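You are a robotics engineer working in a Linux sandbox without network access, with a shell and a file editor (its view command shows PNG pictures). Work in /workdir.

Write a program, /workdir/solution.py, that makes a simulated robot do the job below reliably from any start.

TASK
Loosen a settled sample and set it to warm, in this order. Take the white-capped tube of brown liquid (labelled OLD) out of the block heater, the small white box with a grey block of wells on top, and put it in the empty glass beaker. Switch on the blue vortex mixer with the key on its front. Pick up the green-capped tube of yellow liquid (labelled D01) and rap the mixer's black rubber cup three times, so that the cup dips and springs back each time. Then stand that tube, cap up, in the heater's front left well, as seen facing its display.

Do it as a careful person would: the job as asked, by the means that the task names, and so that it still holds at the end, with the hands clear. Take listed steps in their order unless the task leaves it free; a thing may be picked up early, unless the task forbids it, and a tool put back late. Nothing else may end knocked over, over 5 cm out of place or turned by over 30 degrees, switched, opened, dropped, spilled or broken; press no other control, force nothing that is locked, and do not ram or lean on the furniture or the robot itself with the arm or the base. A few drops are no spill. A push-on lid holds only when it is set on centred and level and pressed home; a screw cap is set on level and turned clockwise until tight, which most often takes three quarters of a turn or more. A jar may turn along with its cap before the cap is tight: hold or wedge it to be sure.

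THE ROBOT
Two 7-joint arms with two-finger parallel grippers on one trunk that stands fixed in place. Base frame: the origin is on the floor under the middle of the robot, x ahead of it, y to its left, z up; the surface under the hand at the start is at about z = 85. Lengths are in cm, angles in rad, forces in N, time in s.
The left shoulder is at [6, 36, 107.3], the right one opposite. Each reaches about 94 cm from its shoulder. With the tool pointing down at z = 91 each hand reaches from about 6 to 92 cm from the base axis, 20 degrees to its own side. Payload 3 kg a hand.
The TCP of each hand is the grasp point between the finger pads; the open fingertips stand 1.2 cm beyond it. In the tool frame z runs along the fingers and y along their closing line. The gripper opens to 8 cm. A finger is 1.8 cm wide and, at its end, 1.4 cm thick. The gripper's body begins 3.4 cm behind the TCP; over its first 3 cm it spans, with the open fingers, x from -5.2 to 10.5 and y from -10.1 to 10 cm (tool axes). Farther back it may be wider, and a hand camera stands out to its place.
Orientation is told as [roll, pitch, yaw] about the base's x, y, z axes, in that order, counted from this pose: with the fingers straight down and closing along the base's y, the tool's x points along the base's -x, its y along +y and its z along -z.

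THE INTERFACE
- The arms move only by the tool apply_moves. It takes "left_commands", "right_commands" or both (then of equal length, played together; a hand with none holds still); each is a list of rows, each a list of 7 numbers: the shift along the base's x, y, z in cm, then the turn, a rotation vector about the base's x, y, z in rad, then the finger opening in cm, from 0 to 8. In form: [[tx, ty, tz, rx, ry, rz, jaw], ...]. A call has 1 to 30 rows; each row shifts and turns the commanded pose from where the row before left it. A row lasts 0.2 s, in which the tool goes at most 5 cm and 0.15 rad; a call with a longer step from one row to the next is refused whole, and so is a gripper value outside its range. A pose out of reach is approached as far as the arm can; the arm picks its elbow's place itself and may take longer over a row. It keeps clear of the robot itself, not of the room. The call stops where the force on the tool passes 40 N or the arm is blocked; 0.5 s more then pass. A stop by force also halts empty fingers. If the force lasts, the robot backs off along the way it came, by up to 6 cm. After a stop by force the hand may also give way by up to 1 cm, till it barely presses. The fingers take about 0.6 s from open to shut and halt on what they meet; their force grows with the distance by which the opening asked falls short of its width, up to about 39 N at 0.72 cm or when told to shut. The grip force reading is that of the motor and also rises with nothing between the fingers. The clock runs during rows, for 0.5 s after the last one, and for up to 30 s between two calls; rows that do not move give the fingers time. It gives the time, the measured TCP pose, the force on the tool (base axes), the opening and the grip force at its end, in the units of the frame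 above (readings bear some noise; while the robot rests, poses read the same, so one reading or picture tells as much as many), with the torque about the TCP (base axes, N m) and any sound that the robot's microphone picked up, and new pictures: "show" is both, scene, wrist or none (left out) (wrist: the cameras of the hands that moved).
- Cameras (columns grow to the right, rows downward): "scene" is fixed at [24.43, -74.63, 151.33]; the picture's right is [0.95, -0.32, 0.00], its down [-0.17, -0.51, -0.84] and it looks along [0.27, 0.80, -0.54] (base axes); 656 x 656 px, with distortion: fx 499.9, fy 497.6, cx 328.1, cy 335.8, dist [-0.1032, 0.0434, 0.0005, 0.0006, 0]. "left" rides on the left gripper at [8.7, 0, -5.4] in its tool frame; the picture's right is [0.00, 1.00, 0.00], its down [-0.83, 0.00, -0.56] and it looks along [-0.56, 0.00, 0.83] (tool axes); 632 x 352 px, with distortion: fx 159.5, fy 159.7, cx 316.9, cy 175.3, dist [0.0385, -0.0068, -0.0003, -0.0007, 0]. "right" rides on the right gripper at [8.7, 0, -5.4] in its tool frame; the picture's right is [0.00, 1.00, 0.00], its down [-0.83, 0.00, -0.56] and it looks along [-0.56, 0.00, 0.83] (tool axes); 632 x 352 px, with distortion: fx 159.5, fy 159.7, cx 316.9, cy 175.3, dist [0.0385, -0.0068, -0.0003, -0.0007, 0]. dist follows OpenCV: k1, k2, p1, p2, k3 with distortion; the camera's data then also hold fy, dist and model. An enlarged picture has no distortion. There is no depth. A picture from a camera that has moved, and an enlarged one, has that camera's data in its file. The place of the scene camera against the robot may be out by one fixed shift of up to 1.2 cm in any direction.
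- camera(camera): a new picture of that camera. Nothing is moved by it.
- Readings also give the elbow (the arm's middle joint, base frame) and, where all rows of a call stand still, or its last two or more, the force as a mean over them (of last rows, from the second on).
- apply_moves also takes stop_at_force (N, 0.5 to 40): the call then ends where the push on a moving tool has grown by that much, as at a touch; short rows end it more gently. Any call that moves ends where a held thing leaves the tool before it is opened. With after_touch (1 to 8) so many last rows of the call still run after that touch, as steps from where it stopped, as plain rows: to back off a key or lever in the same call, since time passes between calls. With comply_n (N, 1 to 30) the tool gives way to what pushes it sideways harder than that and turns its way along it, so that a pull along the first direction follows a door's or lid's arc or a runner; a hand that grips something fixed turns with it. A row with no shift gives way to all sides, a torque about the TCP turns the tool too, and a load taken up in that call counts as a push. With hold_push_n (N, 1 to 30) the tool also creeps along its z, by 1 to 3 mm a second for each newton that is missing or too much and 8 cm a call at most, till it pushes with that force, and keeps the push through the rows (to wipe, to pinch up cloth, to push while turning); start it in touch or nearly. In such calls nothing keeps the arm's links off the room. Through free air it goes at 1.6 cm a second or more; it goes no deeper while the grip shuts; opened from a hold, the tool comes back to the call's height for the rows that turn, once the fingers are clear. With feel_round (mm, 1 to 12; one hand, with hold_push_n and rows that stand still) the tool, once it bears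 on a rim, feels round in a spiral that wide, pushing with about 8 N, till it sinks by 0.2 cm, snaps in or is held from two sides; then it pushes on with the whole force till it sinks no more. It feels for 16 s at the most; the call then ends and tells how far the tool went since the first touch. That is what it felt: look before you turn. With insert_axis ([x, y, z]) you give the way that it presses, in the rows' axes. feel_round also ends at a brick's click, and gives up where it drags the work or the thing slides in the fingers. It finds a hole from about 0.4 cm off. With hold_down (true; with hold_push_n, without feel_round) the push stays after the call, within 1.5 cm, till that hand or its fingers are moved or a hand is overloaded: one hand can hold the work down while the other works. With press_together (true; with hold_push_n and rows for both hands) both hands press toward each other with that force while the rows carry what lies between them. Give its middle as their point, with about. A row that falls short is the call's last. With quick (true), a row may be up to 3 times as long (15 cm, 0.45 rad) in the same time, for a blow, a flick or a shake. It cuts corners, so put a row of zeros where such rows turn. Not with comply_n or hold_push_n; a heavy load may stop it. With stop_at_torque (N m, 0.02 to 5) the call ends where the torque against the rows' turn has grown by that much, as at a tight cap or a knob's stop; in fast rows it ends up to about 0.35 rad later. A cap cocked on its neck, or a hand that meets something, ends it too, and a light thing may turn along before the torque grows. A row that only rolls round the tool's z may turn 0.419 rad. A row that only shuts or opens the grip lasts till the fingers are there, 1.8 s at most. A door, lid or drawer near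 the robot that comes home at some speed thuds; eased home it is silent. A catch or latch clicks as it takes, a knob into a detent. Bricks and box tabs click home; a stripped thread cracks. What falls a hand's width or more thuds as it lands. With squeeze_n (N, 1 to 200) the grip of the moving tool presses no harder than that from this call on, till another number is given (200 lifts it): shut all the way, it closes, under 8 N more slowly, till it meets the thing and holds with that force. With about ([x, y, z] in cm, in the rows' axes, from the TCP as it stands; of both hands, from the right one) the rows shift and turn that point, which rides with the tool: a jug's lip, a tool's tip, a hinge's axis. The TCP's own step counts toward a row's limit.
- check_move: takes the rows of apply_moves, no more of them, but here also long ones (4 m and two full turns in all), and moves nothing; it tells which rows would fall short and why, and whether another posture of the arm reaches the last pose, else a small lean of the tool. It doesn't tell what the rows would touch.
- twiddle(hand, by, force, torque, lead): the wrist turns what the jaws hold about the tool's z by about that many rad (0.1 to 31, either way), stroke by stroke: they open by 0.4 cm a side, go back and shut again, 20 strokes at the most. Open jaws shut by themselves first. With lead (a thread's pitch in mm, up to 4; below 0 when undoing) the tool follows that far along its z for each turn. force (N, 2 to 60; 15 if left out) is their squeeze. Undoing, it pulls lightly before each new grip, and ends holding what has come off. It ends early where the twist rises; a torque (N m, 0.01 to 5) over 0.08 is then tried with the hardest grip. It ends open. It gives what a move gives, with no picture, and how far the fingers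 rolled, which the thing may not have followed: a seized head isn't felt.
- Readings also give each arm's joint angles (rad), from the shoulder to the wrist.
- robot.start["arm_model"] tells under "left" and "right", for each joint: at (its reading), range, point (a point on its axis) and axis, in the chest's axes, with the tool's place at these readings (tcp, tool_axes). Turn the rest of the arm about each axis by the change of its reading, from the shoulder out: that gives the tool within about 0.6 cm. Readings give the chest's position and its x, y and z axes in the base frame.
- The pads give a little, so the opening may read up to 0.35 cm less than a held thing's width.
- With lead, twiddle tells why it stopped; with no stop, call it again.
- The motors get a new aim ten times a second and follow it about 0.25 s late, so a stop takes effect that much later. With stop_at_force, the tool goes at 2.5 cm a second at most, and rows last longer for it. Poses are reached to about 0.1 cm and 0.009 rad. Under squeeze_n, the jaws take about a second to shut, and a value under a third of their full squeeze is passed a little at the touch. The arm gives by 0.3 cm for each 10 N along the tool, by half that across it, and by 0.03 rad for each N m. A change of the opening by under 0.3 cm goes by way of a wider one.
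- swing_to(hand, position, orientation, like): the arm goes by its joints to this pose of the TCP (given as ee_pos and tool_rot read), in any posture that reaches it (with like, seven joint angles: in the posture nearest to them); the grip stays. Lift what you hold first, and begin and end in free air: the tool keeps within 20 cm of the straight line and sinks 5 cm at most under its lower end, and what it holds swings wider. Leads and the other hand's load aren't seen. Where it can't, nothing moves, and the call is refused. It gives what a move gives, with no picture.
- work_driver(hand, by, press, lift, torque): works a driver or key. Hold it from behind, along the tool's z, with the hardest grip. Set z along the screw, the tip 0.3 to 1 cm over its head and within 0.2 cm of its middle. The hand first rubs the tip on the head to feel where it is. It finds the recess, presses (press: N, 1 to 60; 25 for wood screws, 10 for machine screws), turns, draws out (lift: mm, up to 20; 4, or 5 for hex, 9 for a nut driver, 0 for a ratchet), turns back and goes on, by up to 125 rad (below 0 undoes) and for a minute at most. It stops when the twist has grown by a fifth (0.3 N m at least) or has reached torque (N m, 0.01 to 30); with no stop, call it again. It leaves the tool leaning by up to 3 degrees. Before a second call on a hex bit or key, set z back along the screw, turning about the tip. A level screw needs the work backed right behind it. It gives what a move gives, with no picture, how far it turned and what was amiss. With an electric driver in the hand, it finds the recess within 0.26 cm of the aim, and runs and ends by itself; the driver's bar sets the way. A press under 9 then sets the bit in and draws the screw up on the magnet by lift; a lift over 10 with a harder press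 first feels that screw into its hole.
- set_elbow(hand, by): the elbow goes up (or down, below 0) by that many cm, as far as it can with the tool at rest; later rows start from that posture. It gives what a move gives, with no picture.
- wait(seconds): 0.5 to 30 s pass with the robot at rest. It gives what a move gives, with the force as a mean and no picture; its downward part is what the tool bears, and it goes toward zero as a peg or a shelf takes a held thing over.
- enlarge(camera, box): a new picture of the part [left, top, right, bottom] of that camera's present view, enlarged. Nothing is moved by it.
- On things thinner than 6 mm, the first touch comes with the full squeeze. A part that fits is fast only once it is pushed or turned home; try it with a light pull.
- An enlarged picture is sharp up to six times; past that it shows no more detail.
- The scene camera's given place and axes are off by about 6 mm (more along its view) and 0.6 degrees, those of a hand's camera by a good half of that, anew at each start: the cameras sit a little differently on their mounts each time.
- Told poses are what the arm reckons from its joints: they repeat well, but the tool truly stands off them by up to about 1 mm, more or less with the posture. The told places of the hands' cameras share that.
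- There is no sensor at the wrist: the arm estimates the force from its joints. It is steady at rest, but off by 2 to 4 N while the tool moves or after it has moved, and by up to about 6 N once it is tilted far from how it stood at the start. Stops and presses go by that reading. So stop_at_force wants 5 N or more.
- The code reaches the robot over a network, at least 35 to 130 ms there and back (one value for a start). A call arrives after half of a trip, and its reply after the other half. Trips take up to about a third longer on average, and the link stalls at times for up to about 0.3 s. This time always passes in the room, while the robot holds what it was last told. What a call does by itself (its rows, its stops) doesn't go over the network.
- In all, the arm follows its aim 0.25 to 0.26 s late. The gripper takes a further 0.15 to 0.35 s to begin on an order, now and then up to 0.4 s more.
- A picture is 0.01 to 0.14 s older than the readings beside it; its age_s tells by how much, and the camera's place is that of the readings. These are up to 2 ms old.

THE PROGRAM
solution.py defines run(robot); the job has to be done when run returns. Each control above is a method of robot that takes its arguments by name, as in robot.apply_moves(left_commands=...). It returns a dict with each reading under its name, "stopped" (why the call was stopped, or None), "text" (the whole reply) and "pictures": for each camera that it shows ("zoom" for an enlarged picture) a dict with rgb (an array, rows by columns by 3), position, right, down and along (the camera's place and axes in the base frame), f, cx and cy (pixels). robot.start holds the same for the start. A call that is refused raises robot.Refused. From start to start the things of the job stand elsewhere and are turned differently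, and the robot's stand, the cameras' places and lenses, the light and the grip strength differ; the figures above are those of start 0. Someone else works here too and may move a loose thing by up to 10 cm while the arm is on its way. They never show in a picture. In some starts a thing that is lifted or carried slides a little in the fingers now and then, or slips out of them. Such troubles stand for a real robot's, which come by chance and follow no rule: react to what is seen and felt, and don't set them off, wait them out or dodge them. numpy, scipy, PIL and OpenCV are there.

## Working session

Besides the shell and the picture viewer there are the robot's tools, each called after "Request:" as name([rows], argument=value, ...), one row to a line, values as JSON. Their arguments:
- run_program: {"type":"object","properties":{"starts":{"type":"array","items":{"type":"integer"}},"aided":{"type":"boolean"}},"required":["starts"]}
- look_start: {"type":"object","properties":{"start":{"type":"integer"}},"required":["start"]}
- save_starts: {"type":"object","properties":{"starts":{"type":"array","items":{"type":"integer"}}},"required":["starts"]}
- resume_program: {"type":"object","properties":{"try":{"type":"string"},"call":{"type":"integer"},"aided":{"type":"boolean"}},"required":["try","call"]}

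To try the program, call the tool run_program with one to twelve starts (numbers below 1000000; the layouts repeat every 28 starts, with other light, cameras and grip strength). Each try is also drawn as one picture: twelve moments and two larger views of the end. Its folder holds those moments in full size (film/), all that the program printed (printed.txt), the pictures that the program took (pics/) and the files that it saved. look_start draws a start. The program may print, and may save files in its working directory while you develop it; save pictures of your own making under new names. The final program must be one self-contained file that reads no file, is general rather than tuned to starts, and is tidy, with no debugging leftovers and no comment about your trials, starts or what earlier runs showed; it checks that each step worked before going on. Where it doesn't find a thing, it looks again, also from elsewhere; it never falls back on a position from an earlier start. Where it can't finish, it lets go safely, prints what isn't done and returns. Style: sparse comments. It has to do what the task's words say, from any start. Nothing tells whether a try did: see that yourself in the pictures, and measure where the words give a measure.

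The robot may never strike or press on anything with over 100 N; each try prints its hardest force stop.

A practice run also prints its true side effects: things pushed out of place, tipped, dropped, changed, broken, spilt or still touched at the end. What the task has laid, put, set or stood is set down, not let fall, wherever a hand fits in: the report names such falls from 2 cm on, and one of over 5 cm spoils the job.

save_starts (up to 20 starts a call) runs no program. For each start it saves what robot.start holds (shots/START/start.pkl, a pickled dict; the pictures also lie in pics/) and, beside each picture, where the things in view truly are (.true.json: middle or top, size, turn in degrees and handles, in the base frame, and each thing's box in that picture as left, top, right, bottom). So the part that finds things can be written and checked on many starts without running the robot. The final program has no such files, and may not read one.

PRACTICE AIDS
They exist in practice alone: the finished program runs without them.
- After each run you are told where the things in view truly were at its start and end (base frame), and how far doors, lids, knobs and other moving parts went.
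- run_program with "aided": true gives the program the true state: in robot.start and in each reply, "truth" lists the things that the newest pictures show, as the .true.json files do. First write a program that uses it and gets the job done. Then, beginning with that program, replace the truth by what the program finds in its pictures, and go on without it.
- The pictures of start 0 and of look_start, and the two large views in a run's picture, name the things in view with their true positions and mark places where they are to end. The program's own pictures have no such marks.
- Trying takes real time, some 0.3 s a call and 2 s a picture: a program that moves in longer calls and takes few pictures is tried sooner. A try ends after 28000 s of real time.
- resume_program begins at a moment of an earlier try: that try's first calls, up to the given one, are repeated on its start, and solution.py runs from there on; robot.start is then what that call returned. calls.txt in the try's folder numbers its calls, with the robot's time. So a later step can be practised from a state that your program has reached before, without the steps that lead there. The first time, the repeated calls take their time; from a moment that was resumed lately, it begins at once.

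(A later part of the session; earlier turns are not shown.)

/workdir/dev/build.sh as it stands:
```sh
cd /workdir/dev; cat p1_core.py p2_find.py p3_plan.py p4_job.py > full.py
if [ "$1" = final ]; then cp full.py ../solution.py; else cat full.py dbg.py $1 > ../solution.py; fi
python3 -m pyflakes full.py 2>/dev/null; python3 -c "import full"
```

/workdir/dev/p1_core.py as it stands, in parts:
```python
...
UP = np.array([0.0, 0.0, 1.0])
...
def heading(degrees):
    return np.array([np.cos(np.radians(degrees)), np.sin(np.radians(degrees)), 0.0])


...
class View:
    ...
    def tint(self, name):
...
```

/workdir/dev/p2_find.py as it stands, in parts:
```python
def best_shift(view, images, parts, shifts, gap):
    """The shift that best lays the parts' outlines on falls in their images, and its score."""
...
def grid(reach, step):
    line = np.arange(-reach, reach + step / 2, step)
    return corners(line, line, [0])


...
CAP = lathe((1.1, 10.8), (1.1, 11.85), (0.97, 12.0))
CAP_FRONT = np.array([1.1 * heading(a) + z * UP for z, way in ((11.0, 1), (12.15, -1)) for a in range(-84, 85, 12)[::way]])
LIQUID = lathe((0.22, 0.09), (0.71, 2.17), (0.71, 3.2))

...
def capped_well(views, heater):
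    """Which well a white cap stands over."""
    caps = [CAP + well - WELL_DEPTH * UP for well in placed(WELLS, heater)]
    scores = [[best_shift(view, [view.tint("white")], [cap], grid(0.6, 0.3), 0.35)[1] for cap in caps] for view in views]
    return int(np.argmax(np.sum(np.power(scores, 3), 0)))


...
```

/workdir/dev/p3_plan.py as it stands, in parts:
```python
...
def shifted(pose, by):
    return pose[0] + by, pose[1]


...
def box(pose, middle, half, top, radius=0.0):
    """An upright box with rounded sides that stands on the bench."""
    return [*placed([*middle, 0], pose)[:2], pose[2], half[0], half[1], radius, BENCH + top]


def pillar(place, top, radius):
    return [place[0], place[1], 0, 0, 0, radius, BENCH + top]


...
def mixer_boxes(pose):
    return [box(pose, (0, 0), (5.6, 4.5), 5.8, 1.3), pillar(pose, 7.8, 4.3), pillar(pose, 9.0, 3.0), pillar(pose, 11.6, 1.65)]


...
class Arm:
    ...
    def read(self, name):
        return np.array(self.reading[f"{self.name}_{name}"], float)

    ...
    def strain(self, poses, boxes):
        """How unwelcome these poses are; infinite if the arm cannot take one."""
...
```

```bash
cd /workdir && sed -n 830,1241p solution.py
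```

```text
            self.rise(arm)
            arm.go(lookout(37, arm.pose[0][1]), goal, step=4)

    def take_turn(self, arm):
        for other in self.arms:
            if other is not arm:
                self.park(other)

    # Looking

    def calibrate(self, arm, x, y):
        """Find where the camera sits on its mount, with the bench behind the shut pads."""
        arm.go(lookout(38, arm.pose[0][1]), step=4)
        arm.jaw = 0.0
        for yaw, tilt in ((0, -35), (-30 * arm.side, -25), (0, -45)):
            arm.go(lookout(x, y, yaw, tilt), step=4)
            arm.grip(0, squeeze_n=20)
            shift = mount_shift(arm.zoom(arm.pose[0], 2.4))
            if shift is not None:
                arm.shift, arm.jaw = shift, 8.0
                return
        raise Trouble(f"the {arm.name} camera does not show its fingers")

    def spot(self, arm, view, name):
        """Look closely at whatever in the view may be that thing; tells whether it was found."""
        guesses, fit, middle, radius = self.FINDERS[name]
        for guess in guesses(view):
            pose = fit(arm.zoom(placed(middle, guess), radius), guess)
            if pose is not None:
                self.at[name] = pose
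                return True
        return False

    def find(self, arm, name):
        """Find a thing anew, from where the hand is and then from elsewhere."""
        if self.spot(arm, arm.look(), name):
            return
        for x, y, tilt in ((42, -15, 15), (42, -35, 15), (42, 5, 15), (55, -25, 20), (55, 0, 20), (36, -15, -5)):
            arm.travel(lookout(x, y + 8 * (arm.side + 1), 0, tilt), self.boxes())
            if self.spot(arm, arm.look(), name):
                return
        raise Trouble(f"the {name} is not to be found")

    def look_round(self, wanted):
        """View the bench from above, from several sides, and find these things on the way."""
        arm, self.views = self.arms[0], []
        self.take_turn(arm)
        self.rise(arm)
        arm.jaw = 8.0
        for place in self.LOOKOUTS:
            arm.go(lookout(*place), step=4)
            self.views.append(arm.look())
            wanted = [name for name in wanted if not self.spot(arm, self.views[-1], name)]

    def survey(self):
        right, left = self.arms
        self.calibrate(left, 36, 20)
        left.go(lookout(36, 20, -10, 20), step=4)
        views = [View(left.first, left.shift), left.look()]
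        self.park(left)
        self.calibrate(right, 40, -30)
        self.look_round(self.FINDERS)
        self.first_views = self.views
        views += [View(right.first, right.shift), *self.views]
        self.others = [[*found[:5], 2.0, found[5] + 1.5] for found in bystanders(views)]
        for name in self.FINDERS:
            if name not in self.at:
                self.find(right, name)
        known = heater_boxes(self.at["heater"]) + mixer_boxes(self.at["mixer"]) + [pillar(self.at["sample"], 12.3, 1.3)]
        self.others = [b for b in self.others if box_distances(np.array([[*b[:2], BENCH]]), known).min() > 2]

    def search(self, cap, liquid):
        """Tip and axis of a tube that has got away; None if it shows nowhere new."""
        if self.hand is None:
            return None
        self.look_round(["heater", "mixer", "beaker"])
        return stray_tube(self.first_views, self.views, cap, liquid)

    def see_wells(self, arm):
        """Measure the heater's wells from close by; tells whether they were where expected."""
        pose = fit_wells(arm.zoom(placed(WELLS.mean(0), self.at["heater"]), 5.5), self.at["heater"])
        if pose is None:
            self.find(arm, "heater")
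            return False
        self.at["heater"] = pose
        return True

    def see_mixer(self, arm):
        """Measure the mixer from in front of it; tells whether its lamp is lit."""
        for distance, steep in ((22, 45), (26, 50), (22, 55)):
            known = self.at["mixer"]
            arm.travel(watching(placed(MIXER_KEY.mean(0), known), known[2], distance, steep, 25), self.boxes())
            view = arm.zoom(placed((-2, 0, 5), known), 8)
            pose = fit_mixer(view, known, (-4, 0, 4))
            if pose is not None:
                self.at["mixer"] = pose
                return lamp_lit(view, pose)
            self.find(arm, "mixer")
        raise Trouble("the mixer's key is not to be seen")

    @staticmethod
    def see_hold(arm):
        """Measure how D01 sits in the hand; tells how far its tip has moved (infinite if unclear)."""
        hold = arm.hold
        views = [arm.zoom(arm.pose[0] + arm.pose[1] @ (hold.tip + up * hold.axis), radius)
                 for up, radius in ((11.2, 2.0), (1.8, 4.0))]
        found = fit_held_tube(views, hold.tip, hold.axis)
        if found is None:
            return np.inf
        arm.hold = Hold(*found)
        return np.linalg.norm(arm.hold.tip - hold.tip)

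    # Choosing how to reach: each way is a cost, followed by what sets the hand's pose

    def upright_way(self, arm, hold, tip, lift, turns):
        ways, boxes = [], self.boxes()
        for yaw in arm.outward(tip) + np.array(turns):
            pose = hold.pose(tip, yaw)
            ways.append((arm.strain([pose, shifted(pose, lift * UP)], boxes), yaw))
        return min(ways)

    def well_way(self, arm, hold, index=FRONT_LEFT):
        return self.upright_way(arm, hold, self.well(index) - WELL_DEPTH * UP, WELL_DEPTH + 1.5, range(-30, 31, 10))

    def beaker_way(self, arm, hold):
        return self.upright_way(arm, hold, placed(BEAKER_FLOOR * UP, self.at["beaker"]), 11, range(-90, 121, 10))

    def rack_way(self, arm, hold):
        place = self.at.pop("sample")
        way = self.upright_way(arm, hold, placed(RACK_FLOOR * UP, place), 13.5, range(-80, 81, 10))
        self.at["sample"] = place
        return way

    def cup_way(self, arm, hold):
        floor, boxes, ways = placed(CUP_FLOOR * UP, self.at["mixer"]), self.boxes(), []
        for yaw, lean in itertools.product(arm.outward(floor) + np.arange(-30, 31, 10), range(0, 27, 2)):
            axis = turn("z", yaw) @ turn("y", -lean) @ UP
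            pose = hold.pose(floor, yaw, axis)
            ways.append((arm.strain([shifted(pose, -0.7 * axis), shifted(pose, 3 * axis)], boxes) + lean / 5, yaw, axis))
        return min(ways, key=lambda way: way[0])

    def key_way(self, arm):
        """The way to touch the key with the leading corner of the shut fingers."""
        mixer, boxes, ways = self.at["mixer"], self.boxes(), []
        inward, key = heading(mixer[2]), placed([-7.3, 0, 2.55], mixer)
        for yaw, tilt, roll, spin in itertools.product(range(-40, 41, 10), range(16, 41, 4), range(-14, 15, 7), (0, 180)):
            axes = orient(mixer[2] + yaw, tilt, roll, spin)
            ends = finger_ends(0) @ axes.T
            lead = ends @ inward
            share = np.exp((lead - lead.max()) / 0.4)
            touch = share @ ends / share.sum()
            pose = key - touch - (lead.max() - touch @ inward) * inward, axes
            cost = arm.strain([shifted(pose, 0.3 * inward), shifted(pose, -1.2 * inward)], boxes)
            ways.append((cost + (yaw / 30) ** 2 + (roll / 14) ** 2 + spin / 90, pose))
        return min(ways, key=lambda way: way[0])

    def holds(self, *ways):
        """(cost, arm, hold) for each grip with which a tube can go all these ways."""
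        for arm, tilt in itertools.product(self.arms, range(25, 65, 5)):
            hold = Hold.under_cap(tilt)
            cost = sum(way(arm, hold)[0] for way in ways) + abs(tilt - 30) / 20
            if np.isfinite(cost):
                yield cost, arm, hold

    # Taking a tube and letting it go

    def grasp(self, arm, hold, tip, yaw, lift, axis=UP):
        pose = hold.pose(tip, yaw, axis)
        arm.jaw = 4.0
        arm.go(backed(pose, 4.5))
        self.hand, self.home, arm.tip = arm, (tip, yaw, axis), tip
        if arm.ease(pose) > 0.6 or not 1.3 < arm.grip(0, squeeze_n=30) < 2.3:
            self.release(arm)
            raise Trouble("the fingers did not get hold of the tube")
        arm.hold = hold
        arm.go(shifted(arm.pose, lift * UP), step=1.5)

    @staticmethod
    def release(arm):
        arm.hold = None
        arm.grip(4)
        arm.go(backed(arm.pose, 5), step=1.5)

    def take_old(self):
        for _ in range(3):
            well, self.filled_well = capped_well(self.views, self.at["heater"]), None
            _, arm, hold = cheapest(self.holds(lambda *grip: self.well_way(*grip, well), self.beaker_way), "carry OLD")
            _, yaw = self.well_way(arm, hold, well)
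            self.filled_well = well
            self.take_turn(arm)
            arm.jaw = 4.0
            arm.travel(shifted(hold.pose(self.well(well) + 2 * UP, yaw), -3 * heading(yaw)), self.boxes())
            if self.see_wells(arm):
                self.filled_well = None
                return self.grasp(arm, hold, self.well(well) - WELL_DEPTH * UP, yaw, WELL_DEPTH + 1.5)
            self.look_round(["heater"])
        raise Trouble("the heater's wells are not to be seen")

    def take_sample(self):
        if "sample" not in self.at:
            self.find(self.arms[0], "sample")
        _, arm, hold = cheapest(self.holds(self.rack_way, self.cup_way, self.well_way), "carry D01")
        self.take_turn(arm)
        arm.jaw = 4.0
        for _ in range(4):
            _, yaw = cheapest([self.rack_way(arm, hold)], "reach D01")
            known = self.at["sample"]
            arm.travel(shifted(hold.pose(placed(8 * UP, known), yaw), -2.5 * heading(yaw)), self.boxes())
            place = fit_cap(arm.zoom(placed(11.5 * UP, known), 3.5), known)
            if place is None:
                self.find(arm, "sample")
            elif np.linalg.norm(place - known) > 1.5:
                self.at["sample"] = place
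            else:
                del self.at["sample"]
                return self.grasp(arm, hold, placed(RACK_FLOOR * UP, place), yaw, 13.5)
        raise Trouble("D01 does not stay in view")

    def pick_up(self, tip, axis, *ways):
        """Take a fallen tube, however it stands or lies, so that it can go these ways."""
        boxes, options, lift = self.boxes(), [], RIM_HEIGHT + 1
        floor = tip[2] - TUBE_RADIUS * np.hypot(*axis[:2])
        for (cost, arm, hold), yaw in itertools.product(self.holds(*ways), range(0, 360, 5)):
            place, axes = hold.pose(tip, yaw, axis)
            higher = max(floor + 0.1 - np.min(finger_ends(4) @ axes[2]) - place[2], 0)
            pose = place + higher * UP, axes
            room = min(arm.room(backed(pose, by), boxes, finger_balls(4)) for by in (0, 1.5, 3))
            if higher < 0.9 and room > -0.2:
                cost += arm.strain([pose, backed(pose, 6), shifted(pose, lift * UP)], boxes)
                options.append((cost + 10 * (higher - min(room, 1)), arm, Hold((tip - pose[0]) @ axes, hold.axis), yaw))
        _, arm, hold, yaw = cheapest(options, "reach the fallen tube")
        self.take_turn(arm)
        arm.jaw = 4.0
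        tube = [pillar(point, point[2] + 1 - BENCH, 1.2) for point in tip + np.outer([1, 4, 7.5, 11], axis)]
        arm.travel(backed(hold.pose(tip, yaw, axis), 6), boxes + tube)
        self.grasp(arm, hold, tip, yaw, lift, axis)

    def pick_up_sample(self, stray):
        if stray is None:
            self.take_sample()
        else:
            self.at.pop("sample", None)
            self.pick_up(*stray, self.well_way, *[self.cup_way] * (self.raps < 3))

    # The steps

    def in_beaker(self, tip):
        return np.linalg.norm((tip - self.at["beaker"])[:2]) < RIM_RADIUS - 0.3

    def discard_old(self):
        if not self.holding():
            stray = self.search("white", "brown")
            if self.hand and self.in_beaker(stray[0] if stray else self.hand.tip):
                self.hand, self.beaker_filled = None, True
                return
            if stray:
                self.pick_up(*stray, self.beaker_way)
            else:
                self.take_old()
        arm = self.hand
        for _ in range(5):
            _, yaw = cheapest([self.beaker_way(arm, arm.hold)], "reach into the beaker")
            known = self.at["beaker"]
            arm.travel(arm.hold.pose(placed((RIM_HEIGHT + 2) * UP, known), yaw), self.boxes())
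            if self.see_beaker(arm) < 1:
                break
        else:
            raise Trouble("the beaker does not stay in view")
        bottom = arm.hold.pose(placed(BEAKER_FLOOR * UP, self.at["beaker"]), yaw)
        arm.go(shifted(bottom, (RIM_HEIGHT + 1.5) * UP))
        arm.go(shifted(bottom, 2.5 * UP), step=1.5)
        if arm.ease(shifted(bottom, -0.1 * UP)) > 1.8:
            raise Trouble("OLD does not go down into the beaker")
        # The fingertips are inside the rim: opened wider, they would wedge in the beaker.
        arm.hold = None
        arm.grip(max(2.5, arm.read("opening") + 0.6))
        arm.go(shifted(arm.pose, 2.2 * UP), step=0.8)
        arm.grip(4)
        arm.go(shifted(arm.pose, 9 * UP), step=2)
        if self.see_beaker(arm) > 1:
            raise Trouble("the beaker is not where OLD was let go")
        self.hand, self.beaker_filled = None, True

    def see_beaker(self, arm):
        """Measure the beaker's rim from close by; tells how far it is from where it was (infinite if far)."""
        known = self.at["beaker"]
        place = fit_beaker(arm.zoom(placed(RIM_HEIGHT * UP, known), 5), known)
        if place is None:
            self.find(arm, "beaker")
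            return np.inf
        self.at["beaker"] = place
        return np.linalg.norm(place - known)

    def switch_on(self):
        _, arm = cheapest([(self.key_way(arm)[0], arm) for arm in self.arms], "reach the mixer's key")
        self.take_turn(arm)
        arm.jaw, depth = 0.0, 0.33
        for _ in range(3):
            if self.see_mixer(arm):
                return
            _, pose = cheapest([self.key_way(arm)], "reach the mixer's key")
            inward = heading(self.at["mixer"][2])
            arm.travel(shifted(pose, -1.2 * inward), self.boxes())
            for _ in range(3):
                press = np.r_[pose[0] + depth * inward - arm.pose[0], 0, 0, 0]
                arm.play([press / 3] * 3 + [np.zeros(6)] * 2 + [-press])
                if arm.heard("click") or depth > 0.7:
                    break
                depth += 0.15
        raise Trouble("the mixer's lamp does not light")

    def rap(self):
        if not self.holding():
            self.pick_up_sample(self.search("green", "yellow"))
        arm, depth = self.hand, CUP_TRAVEL + 0.3
        for _ in range(6):
            _, yaw, axis = cheapest([self.cup_way(arm, arm.hold)], "reach the cup")
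            known = self.at["mixer"]
            arm.travel(arm.hold.pose(placed(CUP_FLOOR * UP, known) + 3 * axis, yaw, axis), self.boxes())
            moved = self.see_hold(arm)
            mixer = fit_cup(arm.zoom(placed(11 * UP, known), 3), known)
            if mixer is None:
                self.find(arm, "mixer")
                continue
            self.at["mixer"] = mixer
            if moved > 1:
                continue
            touch = arm.hold.pose(placed(CUP_FLOOR * UP, mixer), yaw, axis)
            arm.go(shifted(touch, 1.6 * axis))
            while self.raps < 3:
                down, up = touch[0] - depth * axis - arm.pose[0], (depth + 1.6) * axis
                arm.play([np.r_[down, 0, 0, 0], np.zeros(6), np.zeros(6), np.r_[up, 0, 0, 0]])
                if not arm.heard("click"):
                    depth = min(depth + 0.12, CUP_TRAVEL + 0.7)
                    break
                self.raps += 1
            arm.go(shifted(touch, 3 * axis))
            if self.raps == 3:
                return
        raise Trouble("the cup does not dip")

    def stand_in_well(self):
        if not self.holding():
            stray = self.search("green", "yellow")
            if stray and np.linalg.norm(stray[0] - self.well(FRONT_LEFT) + WELL_DEPTH * UP) < 1.2:
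                self.hand, self.filled_well = None, FRONT_LEFT
                return
            self.filled_well = None
            self.pick_up_sample(stray)
        arm = self.hand
        for _ in range(5):
            _, yaw = cheapest([self.well_way(arm, arm.hold)], "reach the well")
            arm.travel(arm.hold.pose(self.well(FRONT_LEFT) + 1.5 * UP, yaw), self.boxes())
            moved = self.see_hold(arm)
            if not self.see_wells(arm) or moved > 0.5:
                continue
            top = arm.hold.pose(self.well(FRONT_LEFT), yaw)
            arm.go(shifted(top, 0.6 * UP))
            arm.move(shifted(top, 0.5 * UP))
            if arm.ease(shifted(top, -(WELL_DEPTH + 0.1) * UP)) > 0.8:
                arm.play([np.zeros(6)] * 2, hold_push_n=8, feel_round=6, insert_axis=[0, 0, -1])
            if top[0][2] - arm.pose[0][2] > WELL_DEPTH - 0.7:
                break
            arm.go(shifted(arm.pose, (top[0][2] + 1.5 - arm.pose[0][2]) * UP), step=1)
        else:
            raise Trouble("D01 does not go into the well")
        self.release(arm)
        self.filled_well, mouth = FRONT_LEFT, self.well(FRONT_LEFT)
        arm.travel(shifted(top, 2 * UP - 3 * heading(yaw)), self.boxes())
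        place = fit_cap(arm.zoom(mouth + 3 * UP, 6), mouth * [1, 1, 0], mouth[2] - WELL_DEPTH - BENCH)
        if place is None or np.linalg.norm((place - mouth)[:2]) > 1.2:
            raise Trouble("D01 does not stand in the well")
        self.hand = None

    def attempt(self, step, tries=4):
        for left in reversed(range(tries)):
            try:
                return step()
            except (Trouble, self.robot.Refused) as trouble:
                if not left:
                    raise
                print(f"Trying again: {trouble}.")

    def work(self):
        self.attempt(self.survey, 2)
        for name, step in list(self.to_do.items()):
            self.attempt(step)
            del self.to_do[name]

    def clear_away(self):
        """Set down a tube that is still held, where it came from if that can be reached, and park both hands."""
        troubles, arm = (Trouble, self.robot.Refused), self.hand
        if self.holding():
            with suppress(*troubles):
                arm.travel(shifted(arm.hold.pose(*self.home), 7.5 * UP), self.boxes())
        if self.holding():
            with suppress(*troubles):
                arm.ease(shifted(arm.pose, (BENCH - arm.tip[2]) * UP))
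                self.release(arm)
        for arm in self.arms:
            with suppress(*troubles):
                self.park(arm)


def run(robot):
    job = Job(robot)
    try:
        job.work()
    except (Trouble, robot.Refused) as trouble:
        print(f"Giving up: {trouble}.")
    job.clear_away()
    print(f"Not done: {'; '.join(job.to_do)}." if job.to_do else "All steps are done.")
```

```bash
cd /workdir/dev && python3 - <<'EOF'
import re
def sub(files, old, new):
    n=0
    for f in files:
        s=open(f).read()
        if old in s:
            n+=s.count(old)
            open(f,'w').write(s.replace(old,new))
    assert n==1,(old,n)
F=['p1_core.py','p2_find.py','p3_plan.py','p4_job.py']
sub(F,'''CAP_FRONT = np.array([1.1 * heading(a) + z * UP for z, way in ((11.0, 1), (12.15, -1)) for a in range(-84, 85, 12)[::way]])''',
'''CAP_FRONT = np.array([1.1 * heading(a) + z * UP
                      for z, way in ((11.0, 1), (12.15, -1)) for a in range(-84, 85, 12)[::way]])''')
sub(F,'''    scores = [[best_shift(view, [view.tint("white")], [cap], grid(0.6, 0.3), 0.35)[1] for cap in caps] for view in views]''',
'''    scores = [[best_shift(view, [view.tint("white")], [cap], grid(0.6, 0.3), 0.35)[1] for cap in caps]
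              for view in views]''')
sub(F,'''    return [box(pose, (0, 0), (5.6, 4.5), 5.8, 1.3), pillar(pose, 7.8, 4.3), pillar(pose, 9.0, 3.0), pillar(pose, 11.6, 1.65)]''',
'''    return [box(pose, (0, 0), (5.6, 4.5), 5.8, 1.3),
            pillar(pose, 7.8, 4.3), pillar(pose, 9.0, 3.0), pillar(pose, 11.6, 1.65)]''')
sub(F,'''            ways.append((arm.strain([shifted(pose, -0.7 * axis), shifted(pose, 3 * axis)], boxes) + lean / 5, yaw, axis))''',
'''            cost = arm.strain([shifted(pose, -0.7 * axis), shifted(pose, 3 * axis)], boxes)
            ways.append((cost + lean / 5, yaw, axis))''')
sub(F,'''        for yaw, tilt, roll, spin in itertools.product(range(-40, 41, 10), range(16, 41, 4), range(-14, 15, 7), (0, 180)):''',
'''        angles = range(-40, 41, 10), range(16, 41, 4), range(-14, 15, 7), (0, 180)
        for yaw, tilt, roll, spin in itertools.product(*angles):''')
EOF
cd /workdir && sh dev/build.sh final && awk 'length>120 {print FILENAME": "FNR": "length}' solution.py; wc -l solution.py; md5sum solution.py; grep -n "open(\|pickle\|truth\|log\.\|import" solution.py; cp solution.py dev/final_v1.py
```

```text
1246 solution.py
4f3e127e5ed595454bef6a50356aad9e  solution.py
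2:import itertools
3:from contextlib import suppress
5:import cv2
6:import numpy as np
7:from scipy import ndimage
8:from scipy.optimize import least_squares
9:from scipy.spatial.transform import Rotation
```

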